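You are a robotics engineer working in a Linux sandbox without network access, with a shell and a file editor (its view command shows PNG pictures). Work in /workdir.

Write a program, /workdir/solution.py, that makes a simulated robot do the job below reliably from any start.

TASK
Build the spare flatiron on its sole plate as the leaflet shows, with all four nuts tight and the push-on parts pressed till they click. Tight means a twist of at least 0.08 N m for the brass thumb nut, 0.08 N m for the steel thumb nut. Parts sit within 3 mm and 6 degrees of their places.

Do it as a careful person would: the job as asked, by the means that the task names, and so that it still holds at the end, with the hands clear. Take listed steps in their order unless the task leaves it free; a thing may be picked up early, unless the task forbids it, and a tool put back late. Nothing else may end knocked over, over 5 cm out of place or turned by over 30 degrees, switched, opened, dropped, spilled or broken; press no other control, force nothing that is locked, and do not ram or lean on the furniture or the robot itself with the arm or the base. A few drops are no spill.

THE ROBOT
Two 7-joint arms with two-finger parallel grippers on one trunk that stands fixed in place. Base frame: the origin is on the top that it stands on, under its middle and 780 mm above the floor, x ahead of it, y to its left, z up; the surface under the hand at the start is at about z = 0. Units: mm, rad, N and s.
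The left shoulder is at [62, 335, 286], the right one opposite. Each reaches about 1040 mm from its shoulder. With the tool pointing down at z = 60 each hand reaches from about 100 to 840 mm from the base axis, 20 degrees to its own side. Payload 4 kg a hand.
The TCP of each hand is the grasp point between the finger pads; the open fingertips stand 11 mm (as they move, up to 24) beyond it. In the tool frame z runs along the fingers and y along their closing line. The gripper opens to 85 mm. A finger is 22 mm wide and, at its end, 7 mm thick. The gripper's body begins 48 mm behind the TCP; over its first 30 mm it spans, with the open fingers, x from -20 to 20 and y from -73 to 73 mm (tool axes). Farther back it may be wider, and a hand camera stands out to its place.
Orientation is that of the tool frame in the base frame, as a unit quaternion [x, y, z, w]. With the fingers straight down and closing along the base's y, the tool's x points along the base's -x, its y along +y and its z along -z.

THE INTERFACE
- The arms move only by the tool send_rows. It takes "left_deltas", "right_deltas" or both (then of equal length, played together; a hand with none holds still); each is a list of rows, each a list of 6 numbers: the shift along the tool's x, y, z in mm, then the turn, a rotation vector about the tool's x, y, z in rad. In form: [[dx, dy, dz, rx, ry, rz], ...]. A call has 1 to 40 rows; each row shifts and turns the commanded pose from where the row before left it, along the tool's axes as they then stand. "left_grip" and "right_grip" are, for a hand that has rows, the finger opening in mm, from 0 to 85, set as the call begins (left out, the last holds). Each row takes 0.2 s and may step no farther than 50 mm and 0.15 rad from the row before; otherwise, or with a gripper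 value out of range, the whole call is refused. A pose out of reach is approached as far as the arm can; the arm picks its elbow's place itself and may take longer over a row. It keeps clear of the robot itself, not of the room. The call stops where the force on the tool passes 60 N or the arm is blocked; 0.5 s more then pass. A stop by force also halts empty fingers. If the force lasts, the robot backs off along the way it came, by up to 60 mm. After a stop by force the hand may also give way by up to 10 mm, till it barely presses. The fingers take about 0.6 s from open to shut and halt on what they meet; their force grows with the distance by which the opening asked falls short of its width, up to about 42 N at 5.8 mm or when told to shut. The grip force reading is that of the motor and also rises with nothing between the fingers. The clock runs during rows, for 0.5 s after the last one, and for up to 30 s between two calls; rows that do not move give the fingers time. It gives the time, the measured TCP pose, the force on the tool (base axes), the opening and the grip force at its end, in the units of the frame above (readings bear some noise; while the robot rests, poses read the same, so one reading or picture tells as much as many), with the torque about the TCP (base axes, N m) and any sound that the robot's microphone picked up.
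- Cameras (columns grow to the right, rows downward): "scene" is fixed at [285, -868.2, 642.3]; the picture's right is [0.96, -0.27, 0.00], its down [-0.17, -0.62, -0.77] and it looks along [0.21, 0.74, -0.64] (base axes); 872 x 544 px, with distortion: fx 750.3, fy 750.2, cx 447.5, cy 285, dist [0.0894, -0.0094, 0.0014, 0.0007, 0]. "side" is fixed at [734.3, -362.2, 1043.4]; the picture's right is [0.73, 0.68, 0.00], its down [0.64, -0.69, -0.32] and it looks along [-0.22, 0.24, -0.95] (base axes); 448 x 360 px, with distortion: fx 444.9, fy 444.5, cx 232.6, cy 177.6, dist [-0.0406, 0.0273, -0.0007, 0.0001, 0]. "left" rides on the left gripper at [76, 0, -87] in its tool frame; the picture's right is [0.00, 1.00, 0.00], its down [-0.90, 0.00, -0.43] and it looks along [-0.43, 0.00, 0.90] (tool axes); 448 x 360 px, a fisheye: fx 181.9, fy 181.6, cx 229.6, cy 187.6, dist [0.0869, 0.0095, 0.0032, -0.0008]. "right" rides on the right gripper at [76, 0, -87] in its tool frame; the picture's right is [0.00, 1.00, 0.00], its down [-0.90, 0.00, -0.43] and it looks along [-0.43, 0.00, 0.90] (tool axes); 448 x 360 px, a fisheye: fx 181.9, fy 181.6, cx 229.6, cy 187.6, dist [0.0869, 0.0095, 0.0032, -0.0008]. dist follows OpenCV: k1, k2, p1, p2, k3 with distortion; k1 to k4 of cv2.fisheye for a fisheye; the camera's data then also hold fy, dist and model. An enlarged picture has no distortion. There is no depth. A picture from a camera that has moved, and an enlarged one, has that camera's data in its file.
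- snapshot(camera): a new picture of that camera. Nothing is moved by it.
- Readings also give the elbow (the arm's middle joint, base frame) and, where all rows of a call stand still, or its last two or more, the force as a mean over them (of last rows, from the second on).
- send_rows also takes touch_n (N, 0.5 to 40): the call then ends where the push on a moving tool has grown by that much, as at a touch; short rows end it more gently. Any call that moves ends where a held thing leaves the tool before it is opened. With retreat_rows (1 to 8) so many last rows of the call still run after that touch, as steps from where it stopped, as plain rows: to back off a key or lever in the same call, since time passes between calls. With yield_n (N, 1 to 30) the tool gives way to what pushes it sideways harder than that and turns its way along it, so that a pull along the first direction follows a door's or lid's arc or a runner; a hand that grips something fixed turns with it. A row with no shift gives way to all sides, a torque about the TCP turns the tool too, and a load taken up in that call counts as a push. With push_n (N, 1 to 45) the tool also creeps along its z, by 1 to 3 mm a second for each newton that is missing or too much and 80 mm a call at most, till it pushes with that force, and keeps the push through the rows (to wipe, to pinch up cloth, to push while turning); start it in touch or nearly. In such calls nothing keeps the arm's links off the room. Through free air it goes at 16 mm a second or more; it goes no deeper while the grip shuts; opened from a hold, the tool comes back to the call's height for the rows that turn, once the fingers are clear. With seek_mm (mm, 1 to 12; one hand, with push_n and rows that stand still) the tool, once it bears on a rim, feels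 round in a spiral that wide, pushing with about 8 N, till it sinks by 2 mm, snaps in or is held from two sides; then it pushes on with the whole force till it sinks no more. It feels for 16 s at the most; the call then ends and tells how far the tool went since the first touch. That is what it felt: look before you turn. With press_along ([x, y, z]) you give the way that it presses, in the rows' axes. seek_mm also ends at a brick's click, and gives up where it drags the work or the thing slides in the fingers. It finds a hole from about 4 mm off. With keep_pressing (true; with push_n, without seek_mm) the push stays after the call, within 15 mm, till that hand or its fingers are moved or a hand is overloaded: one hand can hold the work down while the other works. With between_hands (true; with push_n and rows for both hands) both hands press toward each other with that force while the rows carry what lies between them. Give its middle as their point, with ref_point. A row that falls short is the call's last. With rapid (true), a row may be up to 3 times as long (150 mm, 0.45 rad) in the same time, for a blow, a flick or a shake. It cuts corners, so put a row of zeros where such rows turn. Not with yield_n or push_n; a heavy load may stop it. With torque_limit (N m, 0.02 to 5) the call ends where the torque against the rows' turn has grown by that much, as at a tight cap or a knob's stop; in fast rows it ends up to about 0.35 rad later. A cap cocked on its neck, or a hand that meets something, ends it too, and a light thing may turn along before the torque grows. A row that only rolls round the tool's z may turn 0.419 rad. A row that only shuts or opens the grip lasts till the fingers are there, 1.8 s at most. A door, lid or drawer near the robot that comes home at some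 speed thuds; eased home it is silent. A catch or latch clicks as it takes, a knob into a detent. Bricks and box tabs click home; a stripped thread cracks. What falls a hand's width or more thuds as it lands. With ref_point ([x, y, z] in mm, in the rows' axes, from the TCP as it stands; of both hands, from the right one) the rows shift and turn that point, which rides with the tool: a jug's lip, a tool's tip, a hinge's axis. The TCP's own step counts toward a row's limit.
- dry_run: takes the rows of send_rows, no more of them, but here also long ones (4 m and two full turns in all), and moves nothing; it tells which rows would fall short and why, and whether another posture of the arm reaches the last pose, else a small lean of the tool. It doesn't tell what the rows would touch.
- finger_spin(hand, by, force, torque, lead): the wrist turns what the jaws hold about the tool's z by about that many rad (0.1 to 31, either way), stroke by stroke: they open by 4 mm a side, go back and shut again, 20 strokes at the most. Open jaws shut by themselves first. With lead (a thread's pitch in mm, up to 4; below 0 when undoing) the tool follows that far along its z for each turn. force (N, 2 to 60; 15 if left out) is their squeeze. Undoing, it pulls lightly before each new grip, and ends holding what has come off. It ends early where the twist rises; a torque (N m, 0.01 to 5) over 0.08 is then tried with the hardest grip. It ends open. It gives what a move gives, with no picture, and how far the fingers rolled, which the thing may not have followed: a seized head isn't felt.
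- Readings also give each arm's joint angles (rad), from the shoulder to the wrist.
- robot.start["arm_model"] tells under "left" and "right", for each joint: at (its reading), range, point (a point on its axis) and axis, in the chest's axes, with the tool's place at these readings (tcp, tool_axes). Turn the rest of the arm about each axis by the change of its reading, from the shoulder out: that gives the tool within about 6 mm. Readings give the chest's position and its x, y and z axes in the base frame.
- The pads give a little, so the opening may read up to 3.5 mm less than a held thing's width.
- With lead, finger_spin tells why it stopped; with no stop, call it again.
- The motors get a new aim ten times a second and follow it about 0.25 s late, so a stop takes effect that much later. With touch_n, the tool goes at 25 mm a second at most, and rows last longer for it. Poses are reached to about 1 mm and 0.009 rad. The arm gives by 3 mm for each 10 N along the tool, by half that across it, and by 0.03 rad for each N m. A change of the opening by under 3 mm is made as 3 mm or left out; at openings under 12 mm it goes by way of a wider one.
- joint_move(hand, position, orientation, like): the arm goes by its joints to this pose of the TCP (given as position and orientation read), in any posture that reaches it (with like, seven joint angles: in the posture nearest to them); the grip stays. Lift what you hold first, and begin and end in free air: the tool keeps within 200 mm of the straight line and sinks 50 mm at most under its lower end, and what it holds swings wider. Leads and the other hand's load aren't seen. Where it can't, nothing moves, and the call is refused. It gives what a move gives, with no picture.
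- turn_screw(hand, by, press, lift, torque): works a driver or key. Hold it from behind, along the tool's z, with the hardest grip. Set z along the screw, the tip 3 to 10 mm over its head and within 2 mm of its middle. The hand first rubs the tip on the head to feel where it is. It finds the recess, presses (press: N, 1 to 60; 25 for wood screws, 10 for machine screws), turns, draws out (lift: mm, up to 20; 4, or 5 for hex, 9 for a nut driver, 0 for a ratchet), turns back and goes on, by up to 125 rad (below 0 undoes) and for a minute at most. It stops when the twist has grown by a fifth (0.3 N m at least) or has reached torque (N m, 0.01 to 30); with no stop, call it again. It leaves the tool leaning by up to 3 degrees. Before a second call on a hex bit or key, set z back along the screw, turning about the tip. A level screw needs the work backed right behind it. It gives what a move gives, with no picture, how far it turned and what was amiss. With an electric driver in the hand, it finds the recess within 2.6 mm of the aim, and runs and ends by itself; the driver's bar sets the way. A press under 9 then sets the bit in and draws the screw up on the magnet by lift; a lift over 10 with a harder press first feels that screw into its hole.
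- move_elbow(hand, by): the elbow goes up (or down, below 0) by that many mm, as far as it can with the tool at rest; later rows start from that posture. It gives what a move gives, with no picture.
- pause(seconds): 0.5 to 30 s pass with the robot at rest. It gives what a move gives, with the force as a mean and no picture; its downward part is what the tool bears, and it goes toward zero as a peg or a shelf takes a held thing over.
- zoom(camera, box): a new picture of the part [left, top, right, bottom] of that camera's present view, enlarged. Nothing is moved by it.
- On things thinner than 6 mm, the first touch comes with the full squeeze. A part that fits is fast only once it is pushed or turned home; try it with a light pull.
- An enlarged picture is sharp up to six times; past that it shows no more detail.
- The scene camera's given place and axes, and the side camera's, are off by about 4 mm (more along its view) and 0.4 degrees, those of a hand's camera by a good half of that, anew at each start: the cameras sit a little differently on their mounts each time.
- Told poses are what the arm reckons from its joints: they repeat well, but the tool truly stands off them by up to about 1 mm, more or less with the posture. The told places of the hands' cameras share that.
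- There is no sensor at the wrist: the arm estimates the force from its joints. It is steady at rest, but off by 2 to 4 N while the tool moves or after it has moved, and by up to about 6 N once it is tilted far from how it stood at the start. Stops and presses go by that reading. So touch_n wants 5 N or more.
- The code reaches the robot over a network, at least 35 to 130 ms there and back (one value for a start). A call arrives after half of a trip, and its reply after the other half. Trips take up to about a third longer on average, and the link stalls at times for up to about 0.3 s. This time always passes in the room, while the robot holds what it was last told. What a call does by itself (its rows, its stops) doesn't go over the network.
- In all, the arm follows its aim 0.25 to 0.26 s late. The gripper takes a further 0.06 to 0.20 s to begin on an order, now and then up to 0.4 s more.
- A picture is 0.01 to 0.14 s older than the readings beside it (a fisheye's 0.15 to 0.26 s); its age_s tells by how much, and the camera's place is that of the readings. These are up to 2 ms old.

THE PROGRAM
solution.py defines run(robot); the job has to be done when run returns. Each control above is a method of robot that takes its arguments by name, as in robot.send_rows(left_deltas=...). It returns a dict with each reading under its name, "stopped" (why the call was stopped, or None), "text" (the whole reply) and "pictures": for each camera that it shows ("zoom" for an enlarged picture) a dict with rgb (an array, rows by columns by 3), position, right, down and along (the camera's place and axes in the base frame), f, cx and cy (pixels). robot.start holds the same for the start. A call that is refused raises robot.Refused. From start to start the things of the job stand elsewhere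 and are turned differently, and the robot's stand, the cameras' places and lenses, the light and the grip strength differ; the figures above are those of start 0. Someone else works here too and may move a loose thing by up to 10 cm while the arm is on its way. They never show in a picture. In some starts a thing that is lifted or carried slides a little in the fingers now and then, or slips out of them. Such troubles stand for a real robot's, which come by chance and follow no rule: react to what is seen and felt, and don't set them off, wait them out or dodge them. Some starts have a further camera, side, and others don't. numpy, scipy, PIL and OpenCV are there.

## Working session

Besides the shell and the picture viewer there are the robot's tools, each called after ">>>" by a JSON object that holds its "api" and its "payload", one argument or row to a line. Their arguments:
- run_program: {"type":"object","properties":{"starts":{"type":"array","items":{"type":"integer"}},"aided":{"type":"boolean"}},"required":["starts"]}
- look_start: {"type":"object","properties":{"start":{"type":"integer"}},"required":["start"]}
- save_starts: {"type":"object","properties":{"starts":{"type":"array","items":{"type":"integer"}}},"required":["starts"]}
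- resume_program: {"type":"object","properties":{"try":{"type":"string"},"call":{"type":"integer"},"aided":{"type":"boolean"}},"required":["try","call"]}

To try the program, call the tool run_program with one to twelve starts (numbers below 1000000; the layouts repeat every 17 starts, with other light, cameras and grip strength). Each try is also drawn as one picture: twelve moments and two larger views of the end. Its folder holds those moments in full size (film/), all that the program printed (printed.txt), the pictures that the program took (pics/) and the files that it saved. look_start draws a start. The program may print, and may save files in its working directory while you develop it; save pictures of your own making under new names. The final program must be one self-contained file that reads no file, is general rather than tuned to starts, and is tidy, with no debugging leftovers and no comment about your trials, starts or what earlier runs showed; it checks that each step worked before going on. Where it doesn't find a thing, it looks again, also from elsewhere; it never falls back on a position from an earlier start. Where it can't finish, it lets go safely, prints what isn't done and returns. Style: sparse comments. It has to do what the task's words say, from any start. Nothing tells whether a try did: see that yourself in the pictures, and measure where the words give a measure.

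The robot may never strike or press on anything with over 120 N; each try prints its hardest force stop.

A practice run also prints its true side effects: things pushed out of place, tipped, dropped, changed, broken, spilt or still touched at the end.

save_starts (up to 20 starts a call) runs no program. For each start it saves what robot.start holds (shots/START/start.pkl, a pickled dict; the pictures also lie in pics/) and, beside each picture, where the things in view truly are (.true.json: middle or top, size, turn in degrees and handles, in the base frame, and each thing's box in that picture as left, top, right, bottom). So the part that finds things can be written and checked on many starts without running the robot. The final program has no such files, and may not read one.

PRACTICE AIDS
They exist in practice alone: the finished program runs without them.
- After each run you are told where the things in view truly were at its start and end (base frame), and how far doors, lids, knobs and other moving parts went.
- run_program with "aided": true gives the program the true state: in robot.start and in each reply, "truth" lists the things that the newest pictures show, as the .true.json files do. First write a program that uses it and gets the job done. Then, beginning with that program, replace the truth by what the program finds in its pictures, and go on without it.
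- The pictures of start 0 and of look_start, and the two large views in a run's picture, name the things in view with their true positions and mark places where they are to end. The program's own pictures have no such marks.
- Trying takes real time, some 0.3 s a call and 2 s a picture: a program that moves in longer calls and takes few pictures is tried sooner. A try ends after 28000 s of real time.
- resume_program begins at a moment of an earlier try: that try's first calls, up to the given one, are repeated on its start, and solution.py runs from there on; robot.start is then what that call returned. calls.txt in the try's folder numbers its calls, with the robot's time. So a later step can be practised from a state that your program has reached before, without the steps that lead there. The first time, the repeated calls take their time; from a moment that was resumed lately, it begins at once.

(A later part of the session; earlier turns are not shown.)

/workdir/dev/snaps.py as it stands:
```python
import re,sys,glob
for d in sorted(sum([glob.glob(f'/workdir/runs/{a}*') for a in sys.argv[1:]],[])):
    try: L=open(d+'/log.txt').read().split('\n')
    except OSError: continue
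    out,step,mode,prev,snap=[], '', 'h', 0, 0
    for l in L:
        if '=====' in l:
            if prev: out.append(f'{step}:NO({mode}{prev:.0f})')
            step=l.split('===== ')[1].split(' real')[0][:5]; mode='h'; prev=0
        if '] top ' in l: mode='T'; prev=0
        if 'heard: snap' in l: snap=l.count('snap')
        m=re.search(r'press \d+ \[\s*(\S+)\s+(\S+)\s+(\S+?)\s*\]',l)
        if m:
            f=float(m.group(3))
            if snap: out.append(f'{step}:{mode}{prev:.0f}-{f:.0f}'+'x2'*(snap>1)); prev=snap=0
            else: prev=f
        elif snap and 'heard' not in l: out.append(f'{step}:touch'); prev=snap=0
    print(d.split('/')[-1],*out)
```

>>> {"api": "run_program", "payload": {
  "starts": [17,21,24,27,31,26,30,23,35,37,43,45],
  "aided": true
}}

```text
start 17: the program ran to its end; ended at 2521 s after 1488 calls; force stops 0; side effects: none; picture: runs/024_start17/film.png
truly, at the start (base frame, mm): beige heating element middle [244.0, -152.0, 18.0], turned 45.0 degrees; black pressure plate middle [304.0, -212.0, 20.0], turned 45.0 degrees; white ceramic spacer middle [337.0, -335.0, 13.0], turned 78.0 degrees; blue thermostat middle [603.0, -173.0, 18.0], turned -135.0 degrees; brown terminal block middle [228.0, -281.0, 19.0], turned 79.0 degrees; shiny iron cover middle [618.0, 200.0, 29.0], turned 45.0 degrees; red iron deck middle [677.0, 125.0, 21.0], turned 45.0 degrees; brass thumb nut middle [342.0, -425.0, 7.0], turned -43.0 degrees; brass thumb nut middle [473.0, -131.0, 14.0], turned -100.0 degrees; yellow spindle middle [263.0, -378.0, 6.0], turned 78.0 degrees; green thermal fuse middle [525.0, -243.0, 16.0], turned -163.0 degrees; steel thumb nut middle [392.0, -366.0, 15.0], turned 103.0 degrees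; steel thumb nut middle [452.0, -254.0, 15.0], turned 120.0 degrees; black temperature knob middle [408.0, -141.0, 15.0], turned -61.0 degrees; red iron handle middle [749.0, -26.0, 22.0], turned -129.0 degrees; small pilot bulb middle [616.0, 16.0, 15.0], turned -102.0 degrees
truly, at the end (base frame, mm): beige heating element middle [478.0, -24.0, 18.0], turned 44.0 degrees; black pressure plate middle [478.0, -24.0, 23.0], turned 45.0 degrees; white ceramic spacer middle [478.0, -24.0, 31.0], turned -87.0 degrees; blue thermostat middle [484.0, -19.0, 44.0], turned 45.0 degrees; brown terminal block middle [422.0, -79.0, 26.0], turned -136.0 degrees; shiny iron cover middle [480.0, -22.0, 36.0], turned 45.0 degrees; red iron deck middle [472.0, -30.0, 60.0], turned 45.0 degrees; brass thumb nut middle [470.0, -59.0, 32.0], turned -125.0 degrees; brass thumb nut middle [443.0, -32.0, 32.0], turned 9.0 degrees; yellow spindle middle [479.0, -24.0, 61.0], turned 62.0 degrees; green thermal fuse middle [422.0, -79.0, 36.0], turned -44.0 degrees; steel thumb nut middle [438.0, -63.0, 71.0], turned 117.0 degrees; steel thumb nut middle [518.0, 15.0, 71.0], turned -178.0 degrees; black temperature knob middle [479.0, -24.0, 75.0], turned 72.0 degrees; red iron handle middle [478.0, -25.0, 103.0], turned 45.0 degrees; small pilot bulb middle [516.0, 13.0, 142.0], turned -54.0 degrees
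18 built []

start 21: the program ran to its end; ended at 2259 s after 1385 calls; force stops 0; side effects: none; picture: runs/024_start21/film.png
truly, at the start (base frame, mm): beige heating element middle [244.0, -152.0, 18.0], turned 45.0 degrees; black pressure plate middle [304.0, -212.0, 20.0], turned 45.0 degrees; white ceramic spacer middle [320.0, -383.0, 13.0], turned -15.0 degrees; blue thermostat middle [393.0, -324.0, 18.0], turned -110.0 degrees; brown terminal block middle [381.0, -240.0, 19.0], turned -120.0 degrees; shiny iron cover middle [618.0, 200.0, 29.0], turned 45.0 degrees; red iron deck middle [677.0, 125.0, 21.0], turned 45.0 degrees; brass thumb nut middle [406.0, -132.0, 14.0], turned -97.0 degrees; brass thumb nut middle [588.0, -167.0, 14.0], turned -122.0 degrees; yellow spindle middle [349.0, -78.0, 15.0], turned 127.0 degrees; green thermal fuse middle [322.0, -291.0, 16.0], turned -43.0 degrees; steel thumb nut middle [545.0, -179.0, 15.0], turned -107.0 degrees; steel thumb nut middle [344.0, -116.0, 15.0], turned -39.0 degrees; black temperature knob middle [490.0, -294.0, 13.0], turned 8.0 degrees; red iron handle middle [790.0, 40.0, 22.0], turned 8.0 degrees; small pilot bulb middle [553.0, -76.0, 15.0], turned -152.0 degrees
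truly, at the end (base frame, mm): beige heating element middle [479.0, -24.0, 18.0], turned 44.0 degrees; black pressure plate middle [478.0, -24.0, 23.0], turned 44.0 degrees; white ceramic spacer middle [478.0, -24.0, 31.0], turned -89.0 degrees; blue thermostat middle [484.0, -19.0, 44.0], turned 45.0 degrees; brown terminal block middle [422.0, -80.0, 26.0], turned 44.0 degrees; shiny iron cover middle [480.0, -24.0, 36.0], turned 45.0 degrees; red iron deck middle [473.0, -30.0, 60.0], turned 45.0 degrees; brass thumb nut middle [470.0, -59.0, 32.0], turned -44.0 degrees; brass thumb nut middle [443.0, -32.0, 32.0], turned 161.0 degrees; yellow spindle middle [478.0, -25.0, 61.0], turned -73.0 degrees; green thermal fuse middle [422.0, -80.0, 36.0], turned -149.0 degrees; steel thumb nut middle [438.0, -64.0, 71.0], turned -91.0 degrees; steel thumb nut middle [518.0, 15.0, 71.0], turned -55.0 degrees; black temperature knob middle [478.0, -25.0, 75.0], turned 148.0 degrees; red iron handle middle [478.0, -25.0, 103.0], turned 44.0 degrees; small pilot bulb middle [517.0, 13.0, 142.0], turned -112.0 degrees
18 built []

start 24: the program ran to its end; ended at 3559 s after 2179 calls; force stops 0; side effects: none; picture: runs/024_start24/film.png
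truly, at the start (base frame, mm): beige heating element middle [244.0, -152.0, 18.0], turned 45.0 degrees; black pressure plate middle [304.0, -212.0, 20.0], turned 45.0 degrees; white ceramic spacer middle [549.0, -207.0, 13.0], turned -90.0 degrees; blue thermostat middle [427.0, -321.0, 18.0], turned 51.0 degrees; brown terminal block middle [325.0, -423.0, 8.0], turned 53.0 degrees; shiny iron cover middle [618.0, 200.0, 29.0], turned 45.0 degrees; red iron deck middle [677.0, 125.0, 21.0], turned 45.0 degrees; brass thumb nut middle [500.0, -204.0, 14.0], turned -82.0 degrees; brass thumb nut middle [337.0, -351.0, 14.0], turned 114.0 degrees; yellow spindle middle [400.0, -366.0, 15.0], turned -95.0 degrees; green thermal fuse middle [610.0, -183.0, 6.0], turned 45.0 degrees; steel thumb nut middle [432.0, -162.0, 15.0], turned -84.0 degrees; steel thumb nut middle [531.0, -258.0, 8.0], turned -134.0 degrees; black temperature knob middle [527.0, -89.0, 15.0], turned -162.0 degrees; red iron handle middle [743.0, 5.0, 22.0], turned 71.0 degrees; small pilot bulb middle [578.0, 67.0, 15.0], turned 144.0 degrees
truly, at the end (base frame, mm): beige heating element middle [478.0, -25.0, 18.0], turned 44.0 degrees; black pressure plate middle [478.0, -26.0, 23.0], turned 44.0 degrees; blue thermostat middle [484.0, -20.0, 44.0], turned 44.0 degrees; brown terminal block middle [422.0, -80.0, 26.0], turned 44.0 degrees; shiny iron cover middle [480.0, -24.0, 36.0], turned 44.0 degrees; red iron deck middle [471.0, -31.0, 60.0], turned 44.0 degrees; brass thumb nut middle [443.0, -33.0, 32.0], turned -82.0 degrees; brass thumb nut middle [469.0, -60.0, 32.0], turned 109.0 degrees; yellow spindle middle [478.0, -25.0, 61.0], turned -58.0 degrees; green thermal fuse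 middle [422.0, -80.0, 36.0], turned 138.0 degrees; steel thumb nut middle [518.0, 14.0, 71.0], turned 170.0 degrees; steel thumb nut middle [438.0, -64.0, 71.0], turned 175.0 degrees; black temperature knob middle [478.0, -25.0, 75.0], turned -20.0 degrees; red iron handle middle [477.0, -26.0, 103.0], turned 44.0 degrees; small pilot bulb middle [516.0, 12.0, 142.0], turned -116.0 degrees; orange lamp lens middle [516.0, 12.0, 142.0], turned -97.0 degrees
18 built []

start 27: the program ran to its end; ended at 2280 s after 1408 calls; force stops 0; side effects: none; picture: runs/024_start27/film.png
truly, at the start (base frame, mm): beige heating element middle [244.0, -152.0, 18.0], turned 45.0 degrees; black pressure plate middle [304.0, -212.0, 20.0], turned 45.0 degrees; white ceramic spacer middle [487.0, -312.0, 4.0], turned 171.0 degrees; blue thermostat middle [420.0, -319.0, 18.0], turned 48.0 degrees; brown terminal block middle [351.0, -407.0, 19.0], turned -85.0 degrees; shiny iron cover middle [618.0, 200.0, 29.0], turned 45.0 degrees; red iron deck middle [677.0, 125.0, 21.0], turned 45.0 degrees; brass thumb nut middle [473.0, -275.0, 14.0], turned 52.0 degrees; brass thumb nut middle [416.0, -158.0, 14.0], turned -134.0 degrees; yellow spindle middle [302.0, -388.0, 9.0], turned -122.0 degrees; green thermal fuse middle [468.0, -178.0, 16.0], turned -116.0 degrees; steel thumb nut middle [571.0, -136.0, 15.0], turned 135.0 degrees; steel thumb nut middle [550.0, -252.0, 6.0], turned 20.0 degrees; black temperature knob middle [372.0, -123.0, 15.0], turned -58.0 degrees; red iron handle middle [742.0, 71.0, 47.0], turned 45.0 degrees; small pilot bulb middle [642.0, -130.0, 15.0], turned -172.0 degrees
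truly, at the end (base frame, mm): beige heating element middle [479.0, -25.0, 18.0], turned 44.0 degrees; black pressure plate middle [479.0, -25.0, 23.0], turned 44.0 degrees; white ceramic spacer middle [479.0, -25.0, 31.0], turned 97.0 degrees; blue thermostat middle [485.0, -19.0, 44.0], turned 46.0 degrees; brown terminal block middle [423.0, -79.0, 26.0], turned -136.0 degrees; shiny iron cover middle [481.0, -23.0, 36.0], turned 44.0 degrees; red iron deck middle [473.0, -30.0, 60.0], turned 45.0 degrees; brass thumb nut middle [470.0, -59.0, 32.0], turned 108.0 degrees; brass thumb nut middle [443.0, -32.0, 32.0], turned -5.0 degrees; yellow spindle middle [479.0, -25.0, 61.0], turned -41.0 degrees; green thermal fuse middle [423.0, -79.0, 36.0], turned -87.0 degrees; steel thumb nut middle [438.0, -64.0, 71.0], turned -69.0 degrees; steel thumb nut middle [518.0, 15.0, 71.0], turned 93.0 degrees; black temperature knob middle [479.0, -25.0, 75.0], turned -71.0 degrees; red iron handle middle [479.0, -25.0, 103.0], turned 45.0 degrees; small pilot bulb middle [517.0, 13.0, 142.0], turned -117.0 degrees
18 built []

start 31: the program ran to its end; ended at 2563 s after 1534 calls; force stops 0; side effects: none; picture: runs/024_start31/film.png
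truly, at the start (base frame, mm): beige heating element middle [244.0, -152.0, 18.0], turned 45.0 degrees; black pressure plate middle [304.0, -212.0, 20.0], turned 45.0 degrees; white ceramic spacer middle [225.0, -289.0, 13.0], turned -121.0 degrees; blue thermostat middle [267.0, -318.0, 18.0], turned 133.0 degrees; brown terminal block middle [494.0, -132.0, 19.0], turned -48.0 degrees; shiny iron cover middle [618.0, 200.0, 29.0], turned 45.0 degrees; red iron deck middle [677.0, 125.0, 21.0], turned 45.0 degrees; brass thumb nut middle [302.0, -383.0, 7.0], turned 132.0 degrees; brass thumb nut middle [535.0, -270.0, 5.0], turned 108.0 degrees; yellow spindle middle [367.0, -118.0, 15.0], turned -168.0 degrees; green thermal fuse middle [583.0, -220.0, 7.0], turned -22.0 degrees; steel thumb nut middle [444.0, -317.0, 15.0], turned 39.0 degrees; steel thumb nut middle [760.0, -39.0, 6.0], turned 111.0 degrees; black temperature knob middle [421.0, -199.0, 15.0], turned 2.0 degrees; red iron handle middle [742.0, 71.0, 47.0], turned 45.0 degrees; small pilot bulb middle [555.0, -99.0, 15.0], turned 4.0 degrees
truly, at the end (base frame, mm): beige heating element middle [477.0, -25.0, 18.0], turned 44.0 degrees; black pressure plate middle [477.0, -26.0, 23.0], turned 44.0 degrees; white ceramic spacer middle [478.0, -26.0, 31.0], turned 29.0 degrees; blue thermostat middle [484.0, -19.0, 44.0], turned 44.0 degrees; brown terminal block middle [421.0, -80.0, 26.0], turned -136.0 degrees; shiny iron cover middle [480.0, -24.0, 36.0], turned 44.0 degrees; red iron deck middle [472.0, -31.0, 60.0], turned 44.0 degrees; brass thumb nut middle [443.0, -33.0, 32.0], turned -94.0 degrees; brass thumb nut middle [469.0, -60.0, 32.0], turned 91.0 degrees; yellow spindle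 middle [478.0, -25.0, 61.0], turned -72.0 degrees; green thermal fuse middle [421.0, -80.0, 36.0], turned -113.0 degrees; steel thumb nut middle [518.0, 14.0, 71.0], turned 159.0 degrees; steel thumb nut middle [437.0, -64.0, 71.0], turned 34.0 degrees; black temperature knob middle [478.0, -25.0, 75.0], turned 93.0 degrees; red iron handle middle [477.0, -26.0, 103.0], turned 44.0 degrees; small pilot bulb middle [516.0, 12.0, 142.0], turned -99.0 degrees
18 built []

start 26: the program ran to its end; ended at 2588 s after 1543 calls; force stops 0; side effects: none; picture: runs/024_start26/film.png
truly, at the start (base frame, mm): beige heating element middle [244.0, -152.0, 18.0], turned 45.0 degrees; black pressure plate middle [304.0, -212.0, 20.0], turned 45.0 degrees; white ceramic spacer middle [323.0, -268.0, 13.0], turned 23.0 degrees; blue thermostat middle [379.0, -366.0, 18.0], turned 6.0 degrees; brown terminal block middle [427.0, -335.0, 19.0], turned -91.0 degrees; shiny iron cover middle [618.0, 200.0, 29.0], turned 45.0 degrees; red iron deck middle [677.0, 125.0, 21.0], turned 45.0 degrees; brass thumb nut middle [366.0, -124.0, 14.0], turned 180.0 degrees; brass thumb nut middle [588.0, -179.0, 14.0], turned -153.0 degrees; yellow spindle middle [231.0, -316.0, 6.0], turned 117.0 degrees; green thermal fuse middle [346.0, -298.0, 16.0], turned -35.0 degrees; steel thumb nut middle [391.0, -156.0, 15.0], turned 173.0 degrees; steel thumb nut middle [348.0, -402.0, 15.0], turned 100.0 degrees; black temperature knob middle [536.0, -144.0, 15.0], turned 59.0 degrees; red iron handle middle [794.0, 81.0, 22.0], turned 58.0 degrees; small pilot bulb middle [662.0, -2.0, 15.0], turned -124.0 degrees
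truly, at the end (base frame, mm): beige heating element middle [479.0, -24.0, 18.0], turned 44.0 degrees; black pressure plate middle [479.0, -25.0, 23.0], turned 44.0 degrees; white ceramic spacer middle [478.0, -25.0, 31.0], turned 99.0 degrees; blue thermostat middle [484.0, -19.0, 44.0], turned 44.0 degrees; brown terminal block middle [422.0, -80.0, 26.0], turned 44.0 degrees; shiny iron cover middle [480.0, -22.0, 36.0], turned 44.0 degrees; red iron deck middle [472.0, -31.0, 60.0], turned 44.0 degrees; brass thumb nut middle [470.0, -60.0, 32.0], turned -138.0 degrees; brass thumb nut middle [443.0, -33.0, 32.0], turned -19.0 degrees; yellow spindle middle [478.0, -25.0, 61.0], turned 58.0 degrees; green thermal fuse middle [422.0, -80.0, 36.0], turned -156.0 degrees; steel thumb nut middle [438.0, -64.0, 71.0], turned -95.0 degrees; steel thumb nut middle [518.0, 14.0, 71.0], turned 68.0 degrees; black temperature knob middle [478.0, -25.0, 75.0], turned 100.0 degrees; red iron handle middle [478.0, -26.0, 103.0], turned 44.0 degrees; small pilot bulb middle [517.0, 12.0, 142.0], turned -115.0 degrees
18 built []

start 30: the program ran to its end; ended at 2354 s after 1496 calls; force stops 0; side effects: none; picture: runs/024_start30/film.png
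truly, at the start (base frame, mm): beige heating element middle [244.0, -152.0, 18.0], turned 45.0 degrees; black pressure plate middle [304.0, -212.0, 20.0], turned 45.0 degrees; white ceramic spacer middle [529.0, -113.0, 13.0], turned -93.0 degrees; blue thermostat middle [476.0, -157.0, 18.0], turned -55.0 degrees; brown terminal block middle [417.0, -345.0, 19.0], turned -178.0 degrees; shiny iron cover middle [618.0, 200.0, 29.0], turned 45.0 degrees; red iron deck middle [677.0, 125.0, 21.0], turned 45.0 degrees; brass thumb nut middle [324.0, -416.0, 5.0], turned -133.0 degrees; brass thumb nut middle [554.0, -214.0, 14.0], turned 7.0 degrees; yellow spindle middle [355.0, -97.0, 15.0], turned 177.0 degrees; green thermal fuse middle [324.0, -328.0, 16.0], turned 156.0 degrees; steel thumb nut middle [434.0, -177.0, 15.0], turned -60.0 degrees; steel thumb nut middle [385.0, -417.0, 8.0], turned -133.0 degrees; black temperature knob middle [397.0, -132.0, 15.0], turned -59.0 degrees; red iron handle middle [718.0, 47.0, 22.0], turned 54.0 degrees; small pilot bulb middle [815.0, 39.0, 15.0], turned 62.0 degrees
truly, at the end (base frame, mm): beige heating element middle [478.0, -24.0, 18.0], turned 44.0 degrees; black pressure plate middle [478.0, -25.0, 23.0], turned 44.0 degrees; white ceramic spacer middle [478.0, -25.0, 31.0], turned 96.0 degrees; blue thermostat middle [484.0, -20.0, 44.0], turned 44.0 degrees; brown terminal block middle [422.0, -80.0, 26.0], turned 44.0 degrees; shiny iron cover middle [481.0, -23.0, 36.0], turned 44.0 degrees; red iron deck middle [472.0, -31.0, 60.0], turned 44.0 degrees; brass thumb nut middle [470.0, -59.0, 32.0], turned -61.0 degrees; brass thumb nut middle [443.0, -32.0, 32.0], turned 37.0 degrees; yellow spindle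 middle [478.0, -26.0, 61.0], turned -71.0 degrees; green thermal fuse middle [422.0, -80.0, 36.0], turned 66.0 degrees; steel thumb nut middle [518.0, 14.0, 71.0], turned 111.0 degrees; steel thumb nut middle [438.0, -64.0, 71.0], turned 93.0 degrees; black temperature knob middle [478.0, -26.0, 75.0], turned 125.0 degrees; red iron handle middle [478.0, -26.0, 103.0], turned 44.0 degrees; small pilot bulb middle [517.0, 12.0, 142.0], turned -54.0 degrees
18 built []

start 23: the program ran to its end; ended at 2448 s after 1466 calls; force stops 0; side effects: none; picture: runs/024_start23/film.png
truly, at the start (base frame, mm): beige heating element middle [244.0, -152.0, 18.0], turned 45.0 degrees; black pressure plate middle [304.0, -212.0, 20.0], turned 45.0 degrees; white ceramic spacer middle [508.0, -210.0, 13.0], turned 30.0 degrees; blue thermostat middle [194.0, -279.0, 15.0], turned 46.0 degrees; brown terminal block middle [489.0, -141.0, 19.0], turned 1.0 degrees; shiny iron cover middle [618.0, 200.0, 29.0], turned 45.0 degrees; red iron deck middle [677.0, 125.0, 21.0], turned 45.0 degrees; brass thumb nut middle [368.0, -86.0, 14.0], turned -148.0 degrees; brass thumb nut middle [310.0, -362.0, 14.0], turned 86.0 degrees; yellow spindle middle [249.0, -342.0, 6.0], turned -18.0 degrees; green thermal fuse middle [501.0, -299.0, 6.0], turned 47.0 degrees; steel thumb nut middle [518.0, -103.0, 15.0], turned -94.0 degrees; steel thumb nut middle [422.0, -152.0, 15.0], turned 151.0 degrees; black temperature knob middle [551.0, -173.0, 15.0], turned -129.0 degrees; red iron handle middle [701.0, -40.0, 22.0], turned 65.0 degrees; small pilot bulb middle [545.0, -53.0, 15.0], turned -24.0 degrees
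truly, at the end (base frame, mm): beige heating element middle [478.0, -25.0, 18.0], turned 44.0 degrees; black pressure plate middle [477.0, -25.0, 23.0], turned 44.0 degrees; white ceramic spacer middle [478.0, -24.0, 31.0], turned 60.0 degrees; blue thermostat middle [484.0, -19.0, 44.0], turned 45.0 degrees; brown terminal block middle [422.0, -80.0, 26.0], turned -135.0 degrees; shiny iron cover middle [480.0, -23.0, 36.0], turned 45.0 degrees; red iron deck middle [472.0, -32.0, 60.0], turned 45.0 degrees; brass thumb nut middle [469.0, -59.0, 32.0], turned 152.0 degrees; brass thumb nut middle [443.0, -32.0, 32.0], turned 160.0 degrees; yellow spindle middle [478.0, -25.0, 61.0], turned -9.0 degrees; green thermal fuse middle [422.0, -80.0, 36.0], turned -72.0 degrees; steel thumb nut middle [438.0, -64.0, 71.0], turned 6.0 degrees; steel thumb nut middle [518.0, 14.0, 71.0], turned 46.0 degrees; black temperature knob middle [478.0, -25.0, 75.0], turned 73.0 degrees; red iron handle middle [478.0, -26.0, 103.0], turned 44.0 degrees; small pilot bulb middle [516.0, 12.0, 142.0], turned -53.0 degrees
18 built []

start 35: the program crashed; ended at 34 s after 28 calls; force stops 0; side effects: none; picture: runs/024_start35/film.png
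truly, at the start (base frame, mm): beige heating element middle [244.0, -152.0, 18.0], turned 45.0 degrees; black pressure plate middle [304.0, -212.0, 20.0], turned 45.0 degrees; white ceramic spacer middle [420.0, -222.0, 13.0], turned 174.0 degrees; blue thermostat middle [480.0, -124.0, 18.0], turned 35.0 degrees; brown terminal block middle [487.0, -285.0, 19.0], turned -176.0 degrees; shiny iron cover middle [618.0, 200.0, 29.0], turned 45.0 degrees; red iron deck middle [677.0, 125.0, 21.0], turned 45.0 degrees; brass thumb nut middle [545.0, -260.0, 5.0], turned 30.0 degrees; brass thumb nut middle [603.0, -186.0, 5.0], turned 26.0 degrees; yellow spindle middle [345.0, -121.0, 15.0], turned 179.0 degrees; green thermal fuse middle [196.0, -236.0, 16.0], turned -163.0 degrees; steel thumb nut middle [356.0, -308.0, 15.0], turned 129.0 degrees; steel thumb nut middle [399.0, -118.0, 15.0], turned 6.0 degrees; black temperature knob middle [390.0, -347.0, 15.0], turned 145.0 degrees; red iron handle middle [827.0, 90.0, 22.0], turned 88.0 degrees; small pilot bulb middle [651.0, -51.0, 15.0], turned 149.0 degrees
truly, at the end (base frame, mm): beige heating element middle [244.0, -152.0, 18.0], turned 45.0 degrees; black pressure plate middle [304.0, -212.0, 20.0], turned 45.0 degrees; white ceramic spacer middle [420.0, -222.0, 13.0], turned 174.0 degrees; blue thermostat middle [480.0, -124.0, 18.0], turned 35.0 degrees; brown terminal block middle [487.0, -285.0, 19.0], turned -176.0 degrees; shiny iron cover middle [618.0, 200.0, 29.0], turned 45.0 degrees; red iron deck middle [677.0, 125.0, 21.0], turned 45.0 degrees; brass thumb nut middle [545.0, -260.0, 5.0], turned 30.0 degrees; brass thumb nut middle [603.0, -186.0, 5.0], turned 26.0 degrees; yellow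 spindle middle [345.0, -121.0, 15.0], turned 179.0 degrees; green thermal fuse middle [196.0, -236.0, 16.0], turned -163.0 degrees; steel thumb nut middle [356.0, -308.0, 15.0], turned 129.0 degrees; steel thumb nut middle [399.0, -118.0, 15.0], turned 6.0 degrees; black temperature knob middle [390.0, -347.0, 15.0], turned 145.0 degrees; red iron handle middle [827.0, 90.0, 22.0], turned 88.0 degrees; small pilot bulb middle [651.0, -51.0, 15.0], turned 149.0 degrees
Traceback (most recent call last):
  File "solution.py", line 2479, in run
    B = Builder(Rig(robot)); B.prepare()
                             ~~~~~~~~~^^
  File "solution.py", line 1657, in prepare
    raise Hopeless(f'the {arm.side} camera does not show the fingers')
<run_path>.Hopeless: the right camera does not show the fingers

start 37: the program crashed; ended at 40 s after 37 calls; force stops 0; side effects: none; picture: runs/024_start37/film.png
truly, at the start (base frame, mm): beige heating element middle [244.0, -152.0, 18.0], turned 45.0 degrees; black pressure plate middle [304.0, -212.0, 20.0], turned 45.0 degrees; white ceramic spacer middle [356.0, -445.0, 4.0], turned -162.0 degrees; blue thermostat middle [374.0, -264.0, 18.0], turned 59.0 degrees; brown terminal block middle [457.0, -262.0, 19.0], turned -37.0 degrees; shiny iron cover middle [618.0, 200.0, 29.0], turned 45.0 degrees; red iron deck middle [677.0, 125.0, 21.0], turned 45.0 degrees; brass thumb nut middle [326.0, -373.0, 14.0], turned -119.0 degrees; brass thumb nut middle [462.0, -138.0, 14.0], turned 73.0 degrees; yellow spindle middle [389.0, -373.0, 15.0], turned -146.0 degrees; green thermal fuse middle [342.0, -313.0, 16.0], turned 63.0 degrees; steel thumb nut middle [300.0, -298.0, 15.0], turned 33.0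 degrees; steel thumb nut middle [200.0, -260.0, 15.0], turned -142.0 degrees; black temperature knob middle [535.0, -124.0, 15.0], turned -178.0 degrees; red iron handle middle [752.0, 51.0, 22.0], turned 90.0 degrees; small pilot bulb middle [672.0, -58.0, 15.0], turned -178.0 degrees
truly, at the end (base frame, mm): beige heating element middle [244.0, -152.0, 18.0], turned 45.0 degrees; black pressure plate middle [304.0, -212.0, 20.0], turned 45.0 degrees; white ceramic spacer middle [356.0, -445.0, 4.0], turned -162.0 degrees; blue thermostat middle [374.0, -264.0, 18.0], turned 59.0 degrees; brown terminal block middle [457.0, -262.0, 19.0], turned -37.0 degrees; shiny iron cover middle [618.0, 200.0, 29.0], turned 45.0 degrees; red iron deck middle [677.0, 125.0, 21.0], turned 45.0 degrees; brass thumb nut middle [326.0, -373.0, 14.0], turned -119.0 degrees; brass thumb nut middle [462.0, -138.0, 14.0], turned 73.0 degrees; yellow spindle middle [389.0, -373.0, 15.0], turned -146.0 degrees; green thermal fuse middle [342.0, -313.0, 16.0], turned 63.0 degrees; steel thumb nut middle [300.0, -298.0, 15.0], turned 33.0 degrees; steel thumb nut middle [200.0, -260.0, 15.0], turned -142.0 degrees; black temperature knob middle [535.0, -124.0, 15.0], turned -178.0 degrees; red iron handle middle [752.0, 51.0, 22.0], turned 90.0 degrees; small pilot bulb middle [672.0, -58.0, 15.0], turned -178.0 degrees
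Traceback (most recent call last):
  File "solution.py", line 2479, in run
    B = Builder(Rig(robot)); B.prepare()
                             ~~~~~~~~~^^
  File "solution.py", line 1657, in prepare
    raise Hopeless(f'the {arm.side} camera does not show the fingers')
<run_path>.Hopeless: the left camera does not show the fingers

start 43: the program ran to its end; ended at 2439 s after 1477 calls; force stops 0; side effects: none; picture: runs/024_start43/film.png
truly, at the start (base frame, mm): beige heating element middle [244.0, -152.0, 18.0], turned 45.0 degrees; black pressure plate middle [304.0, -212.0, 20.0], turned 45.0 degrees; white ceramic spacer middle [323.0, -268.0, 13.0], turned 23.0 degrees; blue thermostat middle [379.0, -366.0, 18.0], turned 6.0 degrees; brown terminal block middle [427.0, -335.0, 19.0], turned -91.0 degrees; shiny iron cover middle [618.0, 200.0, 29.0], turned 45.0 degrees; red iron deck middle [677.0, 125.0, 21.0], turned 45.0 degrees; brass thumb nut middle [366.0, -124.0, 14.0], turned 180.0 degrees; brass thumb nut middle [588.0, -179.0, 14.0], turned -153.0 degrees; yellow spindle middle [231.0, -316.0, 6.0], turned 117.0 degrees; green thermal fuse middle [346.0, -298.0, 16.0], turned -35.0 degrees; steel thumb nut middle [391.0, -156.0, 15.0], turned 173.0 degrees; steel thumb nut middle [348.0, -402.0, 15.0], turned 100.0 degrees; black temperature knob middle [536.0, -144.0, 15.0], turned 59.0 degrees; red iron handle middle [794.0, 81.0, 22.0], turned 58.0 degrees; small pilot bulb middle [662.0, -2.0, 15.0], turned -124.0 degrees
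truly, at the end (base frame, mm): beige heating element middle [480.0, -24.0, 18.0], turned 44.0 degrees; black pressure plate middle [479.0, -24.0, 23.0], turned 44.0 degrees; white ceramic spacer middle [478.0, -24.0, 31.0], turned 84.0 degrees; blue thermostat middle [485.0, -19.0, 44.0], turned 45.0 degrees; brown terminal block middle [423.0, -79.0, 26.0], turned -136.0 degrees; shiny iron cover middle [481.0, -22.0, 36.0], turned 44.0 degrees; red iron deck middle [473.0, -30.0, 60.0], turned 45.0 degrees; brass thumb nut middle [470.0, -59.0, 32.0], turned -1.0 degrees; brass thumb nut middle [444.0, -32.0, 32.0], turned 140.0 degrees; yellow spindle middle [479.0, -24.0, 61.0], turned 170.0 degrees; green thermal fuse middle [423.0, -79.0, 36.0], turned -170.0 degrees; steel thumb nut middle [438.0, -63.0, 71.0], turned -3.0 degrees; steel thumb nut middle [518.0, 15.0, 71.0], turned 51.0 degrees; black temperature knob middle [479.0, -24.0, 75.0], turned -102.0 degrees; red iron handle middle [478.0, -25.0, 103.0], turned 44.0 degrees; small pilot bulb middle [517.0, 13.0, 142.0], turned -114.0 degrees
18 built []

start 45: the program ran to its end; ended at 3317 s after 1971 calls; force stops 0; side effects: iron lens on the floor; picture: runs/024_start45/film.png
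truly, at the start (base frame, mm): beige heating element middle [244.0, -152.0, 18.0], turned 45.0 degrees; black pressure plate middle [304.0, -212.0, 20.0], turned 45.0 degrees; white ceramic spacer middle [361.0, -109.0, 13.0], turned -14.0 degrees; blue thermostat middle [303.0, -356.0, 18.0], turned -101.0 degrees; brown terminal block middle [196.0, -262.0, 19.0], turned -121.0 degrees; shiny iron cover middle [618.0, 200.0, 29.0], turned 45.0 degrees; red iron deck middle [677.0, 125.0, 21.0], turned 45.0 degrees; brass thumb nut middle [374.0, -141.0, 14.0], turned 51.0 degrees; brass thumb nut middle [502.0, -116.0, 14.0], turned -85.0 degrees; yellow spindle middle [412.0, -266.0, 15.0], turned 2.0 degrees; green thermal fuse middle [472.0, -130.0, 16.0], turned -54.0 degrees; steel thumb nut middle [325.0, -314.0, 15.0], turned 72.0 degrees; steel thumb nut middle [515.0, -161.0, 15.0], turned -35.0 degrees; black temperature knob middle [330.0, -414.0, 12.0], turned 86.0 degrees; red iron handle middle [767.0, 20.0, 22.0], turned 47.0 degrees; small pilot bulb middle [702.0, -66.0, 15.0], turned 161.0 degrees
truly, at the end (base frame, mm): beige heating element middle [478.0, -25.0, 18.0], turned 44.0 degrees; black pressure plate middle [478.0, -25.0, 23.0], turned 44.0 degrees; white ceramic spacer middle [478.0, -25.0, 31.0], turned 59.0 degrees; blue thermostat middle [484.0, -20.0, 44.0], turned 44.0 degrees; brown terminal block middle [422.0, -80.0, 26.0], turned -136.0 degrees; shiny iron cover middle [481.0, -24.0, 36.0], turned 44.0 degrees; red iron deck middle [472.0, -31.0, 60.0], turned 44.0 degrees; brass thumb nut middle [443.0, -32.0, 32.0], turned -8.0 degrees; brass thumb nut middle [470.0, -60.0, 32.0], turned 40.0 degrees; yellow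 spindle middle [478.0, -25.0, 61.0], turned -48.0 degrees; green thermal fuse middle [422.0, -80.0, 36.0], turned -116.0 degrees; steel thumb nut middle [518.0, 14.0, 71.0], turned -45.0 degrees; steel thumb nut middle [438.0, -64.0, 71.0], turned -71.0 degrees; black temperature knob middle [478.0, -25.0, 75.0], turned -127.0 degrees; red iron handle middle [478.0, -25.0, 103.0], turned 44.0 degrees; small pilot bulb middle [517.0, 12.0, 142.0], turned -102.0 degrees
FAILED cap Hopeless('no lamp cap is to be seen')
17 built []
```

```bash
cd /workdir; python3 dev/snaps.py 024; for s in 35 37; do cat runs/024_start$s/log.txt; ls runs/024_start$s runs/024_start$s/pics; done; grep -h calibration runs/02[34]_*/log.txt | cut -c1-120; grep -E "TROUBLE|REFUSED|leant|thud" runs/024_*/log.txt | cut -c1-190
```

```text
024_start17 spind:T24-36 fuse:T15-27 knob:h9-21 handl:T14-26 bulb:T32-41 sleev:h11-20 cap:h8-19
024_start21 spind:T14-23 fuse:T15-24 knob:T26-37 handl:h11-22 bulb:h9-20 sleev:h11-21 cap:h9-20
024_start23 spind:T13-24 fuse:h11-16 knob:T25-37 handl:T27-37 bulb:h8-19 sleev:h10-23 cap:h8-19
024_start24 spind:T14-24 fuse:h11-17 knob:T26-36 handl:T14-25 bulb:h9-20 sleev:h11-21 cap:h10-20
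024_start26 spind:T13-24 fuse:h11-16 knob:T25-34 handl:T26-39 bulb:T22-31 sleev:h10-21 cap:h10-22
024_start27 spind:T15-24 fuse:h10-20 knob:T26-38 handl:h10-22 bulb:h10-18 sleev:h10-23 cap:T20-30
024_start30 spind:T25-36 fuse:h10-17 knob:h9-21 handl:T14-26 bulb:T23-31 sleev:h10-24 cap:h8-20
024_start31 spind:T46-52 fuse:T15-25 knob:T25-37 handl:T24-35 bulb:h8-19 sleev:h11-22 cap:T23-31
024_start35
024_start37
024_start43 spind:T43-54 fuse:T16-25 knob:h9-20 handl:T14-27 bulb:T23-33 sleev:T15-26 cap:T23-30
024_start45 spind:T6-13 fuse:h11-18 knob:T24-37 handl:h9-22 bulb:T11-20 sleev:h10-24
[0 0s] board 0.85 [500. -48.   9.] 45.0
[9 6s] calibration right [-5.78 -1.3  12.25] [ 0.04  0.02 -0.09] 0.23
[28 34s] calibration right [-6.29 -0.89 13.14] [ 0.13 -0.01 -0.15] 0.27
runs/024_start35:
calls.txt
film
film.png
log.txt
pics
printed.txt
solution.py
trace.txt

runs/024_start35/pics:
000_left.json
000_left.png
000_right.json
000_right.png
000_scene.json
000_scene.png
000_side.json
000_side.png
002_zoom.json
002_zoom.png
003_zoom.json
003_zoom.png
005_zoom.json
005_zoom.png
006_zoom.json
006_zoom.png
009_zoom.json
009_zoom.png
010_zoom.json
010_zoom.png
024_zoom.json
024_zoom.png
025_zoom.json
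025_zoom.png
028_zoom.json
028_zoom.png
029_zoom.json
029_zoom.png
031_zoom.json
031_zoom.png
032_zoom.json
032_zoom.png
[0 0s] board 0.83 [500. -48.   9.] 45.0
[9 6s] calibration right [ 0.81 -0.1  -1.43] [-0.13 -0.03  0.  ] 0.94
[18 12s] calibration left [ 0.27 -0.8  -2.78] [ 0.03 -0.03  0.12] 0.24
[37 40s] calibration left [ 0.28 -1.01 -2.97] [-0.02 -0.02  0.02] 0.2
runs/024_start37:
calls.txt
film
film.png
log.txt
pics
printed.txt
solution.py
trace.txt

runs/024_start37/pics:
000_left.json
000_left.png
000_right.json
000_right.png
000_scene.json
000_scene.png
000_side.json
000_side.png
002_zoom.json
002_zoom.png
003_zoom.json
003_zoom.png
005_zoom.json
005_zoom.png
006_zoom.json
006_zoom.png
009_zoom.json
009_zoom.png
010_zoom.json
010_zoom.png
012_zoom.json
012_zoom.png
013_zoom.json
013_zoom.png
015_zoom.json
015_zoom.png
016_zoom.json
016_zoom.png
019_zoom.json
019_zoom.png
020_zoom.json
020_zoom.png
034_zoom.json
034_zoom.png
035_zoom.json
035_zoom.png
038_zoom.json
038_zoom.png
039_zoom.json
039_zoom.png
041_zoom.json
041_zoom.png
042_zoom.json
042_zoom.png
[9 7s] calibration right [ 0.44 -1.4  -5.32] [-0.26 -0.07  0.17] 0.94
[18 13s] calibration left [0.   0.24 0.37] [-0.26  0.01  0.04] 0.87
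[9 6s] calibration right [ 0.95 -1.35 -1.43] [-0.06  0.01  0.14] 0.93
[18 13s] calibration left [ 0.56  0.06 -8.39] [ 0.02 -0.11  0.  ] 0.87
[9 6s] calibration right [ 1.97 -0.16 -1.19] [-0.17 -0.03 -0.09] 0.93
[18 12s] calibration left [-3.75 -0.54  1.66] [-0.21 -0.04  0.03] 0.89
[9 7s] calibration right [-3.47  0.83  2.85] [-0.03  0.05 -0.12] 0.9
[18 13s] calibration left [ 0.01 -0.22  0.12] [-0.09 -0.13  0.08] 0.89
[9 6s] calibration right [ 0.06  0.27 -0.02] [-0.05 -0.02 -0.04] 0.94
[18 13s] calibration left [ 0.16 -0.18 -1.3 ] [ 0.07 -0.07 -0.03] 0.86
[9 6s] calibration right [ 3.39  0.64 -4.59] [ 0.11 -0.05 -0.07] 0.92
[18 13s] calibration left [-0.42  1.26 -0.13] [-0.22 -0.09 -0.11] 0.88
[9 6s] calibration right [-1.79  0.08  3.34] [-0.04 -0.07 -0.13] 0.92
[18 13s] calibration left [-1.06  2.26  1.54] [-0.02 -0.11  0.14] 0.88
[9 7s] calibration right [-1.87 -1.02  1.52] [ 0.1  -0.02  0.07] 0.93
[18 14s] calibration left [1.52 0.4  0.29] [-0.11 -0.1   0.2 ] 0.86
[9 6s] calibration right [-0.62  1.14  1.57] [0.07 0.   0.01] 0.94
[18 12s] calibration left [-0.65 -1.6   2.73] [-0.02 -0.02 -0.09] 0.88
[9 6s] calibration right [-1.03 -0.67  3.59] [-0.19 -0.1   0.28] 0.93
[18 12s] calibration left [ 2.82 -0.97 -1.81] [ 0.15 -0.09  0.02] 0.87
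[9 6s] calibration right [0.36 1.52 3.  ] [-0.02 -0.11  0.17] 0.93
[18 12s] calibration left [ 0.7  -0.86  1.14] [ 0.14 -0.01  0.19] 0.89
[9 6s] calibration right [-1.49  1.03  1.36] [-0.06 -0.06  0.09] 0.92
[18 13s] calibration left [-0.07 -1.82 -1.86] [ 0.01 -0.1   0.06] 0.88
[9 6s] calibration right [-1.13 -2.19 -1.87] [ 0.13 -0.02 -0.08] 0.9
[18 13s] calibration left [-0.03 -0.17 -3.21] [-0.24 -0.06  0.23] 0.86
[9 6s] calibration right [-1.4  -0.17 -1.96] [ 0.18 -0.08 -0.13] 0.92
[18 12s] calibration left [-2.3  -1.91 -0.65] [ 0.08 -0.07  0.05] 0.88
[9 7s] calibration right [ 0.06  0.27 -0.02] [-0.05 -0.02 -0.04] 0.94
[18 13s] calibration left [ 0.16 -0.18 -1.3 ] [ 0.07 -0.07 -0.03] 0.86
[9 6s] calibration right [ 0.07  0.77 -3.47] [ 0.1  -0.08 -0.07] 0.94
[18 13s] calibration left [-1.38  0.59 -0.33] [-0.23 -0.06 -0.12] 0.84
[9 6s] calibration right [-1.79  0.08  3.34] [-0.04 -0.07 -0.13] 0.92
[18 13s] calibration left [-1.06  2.26  1.54] [-0.02 -0.11  0.14] 0.88
[9 6s] calibration right [-3.79 -0.13  2.6 ] [ 0.18 -0.03  0.01] 0.94
[18 13s] calibration left [-0.68 -1.08  0.72] [ 0.07 -0.04  0.  ] 0.88
[9 6s] calibration right [-1.03 -0.67  3.59] [-0.19 -0.1   0.28] 0.93
[18 12s] calibration left [ 2.82 -0.97 -1.8 ] [ 0.15 -0.09  0.02] 0.87
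[9 6s] calibration right [-0.16 -1.14  0.17] [ 0.15 -0.11  0.03] 0.92
[18 13s] calibration left [ 1.02 -0.57 -0.53] [ 0.06 -0.19 -0.02] 0.89
[9 6s] calibration right [-5.78 -1.3  12.25] [ 0.04  0.02 -0.09] 0.23
[28 34s] calibration right [-6.29 -0.89 13.14] [ 0.13 -0.01 -0.15] 0.27
[9 6s] calibration right [ 0.81 -0.1  -1.43] [-0.13 -0.03  0.  ] 0.94
[18 12s] calibration left [ 0.27 -0.8  -2.78] [ 0.03 -0.03  0.12] 0.24
[37 40s] calibration left [ 0.28 -1.01 -2.97] [-0.02 -0.02  0.02] 0.2
[9 6s] calibration right [ 1.27 -0.6   3.13] [ 0.09 -0.1   0.05] 0.92
[18 12s] calibration left [ 0.89  0.53 -2.19] [-0.13 -0.08  0.08] 0.88
[9 6s] calibration right [1.35 1.62 0.57] [ 0.01 -0.05 -0.06] 0.94
[18 14s] calibration left [-2.71 -1.23  1.63] [-0.14 -0.01  0.05] 0.89
runs/024_start21/log.txt:[605 1075s] TROUBLE block the part slid in the fingers
runs/024_start24/log.txt:[121 216s] TROUBLE element the part left the fingers
runs/024_start24/log.txt:[717 1276s] TROUBLE block the part slid in the fingers
runs/024_start24/log.txt:[795 1382s] TROUBLE fuse there is no way to grasp it
runs/024_start24/log.txt:[824 1434s] TROUBLE fuse there is no way to grasp it
runs/024_start24/log.txt:[1753 2903s] TROUBLE sleeve the part slid in the fingers
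runs/024_start24/log.txt:[1807 2972s] TROUBLE sleeve the part slid in the fingers
runs/024_start24/log.txt:[1866 3051s] TROUBLE sleeve the part slid in the fingers
runs/024_start26/log.txt:[510 992s] TROUBLE thermostat the part slid in the fingers
runs/024_start26/log.txt:[814 1471s] TROUBLE cover the part left the fingers
runs/024_start27/log.txt:[1264 2092s] TROUBLE sleeve the part slid in the fingers
runs/024_start30/log.txt:[1361 2185s] TROUBLE sleeve the part slid in the fingers
runs/024_start31/log.txt:[621 1173s] TROUBLE thermostat the part is not where it was
runs/024_start45/log.txt:[1123 2017s] TROUBLE knob it does not go over its pins
runs/024_start45/log.txt:[1232 2161s] TROUBLE handle the part left the fingers
runs/024_start45/log.txt:[1270 2218s]    reply send_rows {'right_deltas': '23 rows'} |  | heard: thud, thud
runs/024_start45/log.txt:[1633 2748s] REFUSED left [ 183.2 -209.3  253.8] [ 1.12  0.58 -0.06  1.29 -0.34  1.25  0.51] [   8.57 -188.65  261.16] [ 1.98  0.55  0.    1.63  0.66  1.01 -0.78] it
```

```bash
cd /workdir; awk '/===== cap/{p=1} p' runs/024_start45/log.txt | grep -v "views #" | cut -c1-240 | head -70
```

```text
[1473 2481s] ===== cap real 5855 cpu 322
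[1485 2498s] close 2  | leads cpu 324
[1616 2721s] survey [502.82 -50.56   7.76] 44.94 0.74 0.39 [0.9  0.84 0.8 ]
[1616 2721s] review 30  | leads cpu 335
[1625 2740s] review 2  | leads cpu 336
[1633 2748s] REFUSED left [ 183.2 -209.3  253.8] [ 1.12  0.58 -0.06  1.29 -0.34  1.25  0.51] [   8.57 -188.65  261.16] [ 1.98  0.55  0.    1.63  0.66  1.01 -0.78] it found no way there; nothing moved
[1638 2757s]    reply move_elbow {'hand': 'left', 'by': 31.1812978942844} |  | left hand out of reach, approached as far as the arm can: row 1
[1795 3026s] survey [502.94 -50.59   7.56] 44.9 0.7 0.29 [0.92 0.85 0.81]
[1795 3026s] review 36  | leads cpu 349
[1965 3301s] survey [502.65 -50.51   7.83] 44.93 0.75 0.33 [0.91 0.85 0.81]
[1965 3301s] review 36  | leads cpu 362
[1965 3301s] FAILED cap Traceback (most recent call last):
  File "solution.py", line 2485, in run
    B.build(name)
    ~~~~~~~^^^^^^
  File "solution.py", line 2332, in build
    body = self.find(step.kind, self.seat_of(step)[:3, 3], near)
  File "solution.py", line 1822, in find
    raise Hopeless(f'no {kind.name} is to be seen')
<run_path>.Hopeless: no lamp cap is to be seen
```

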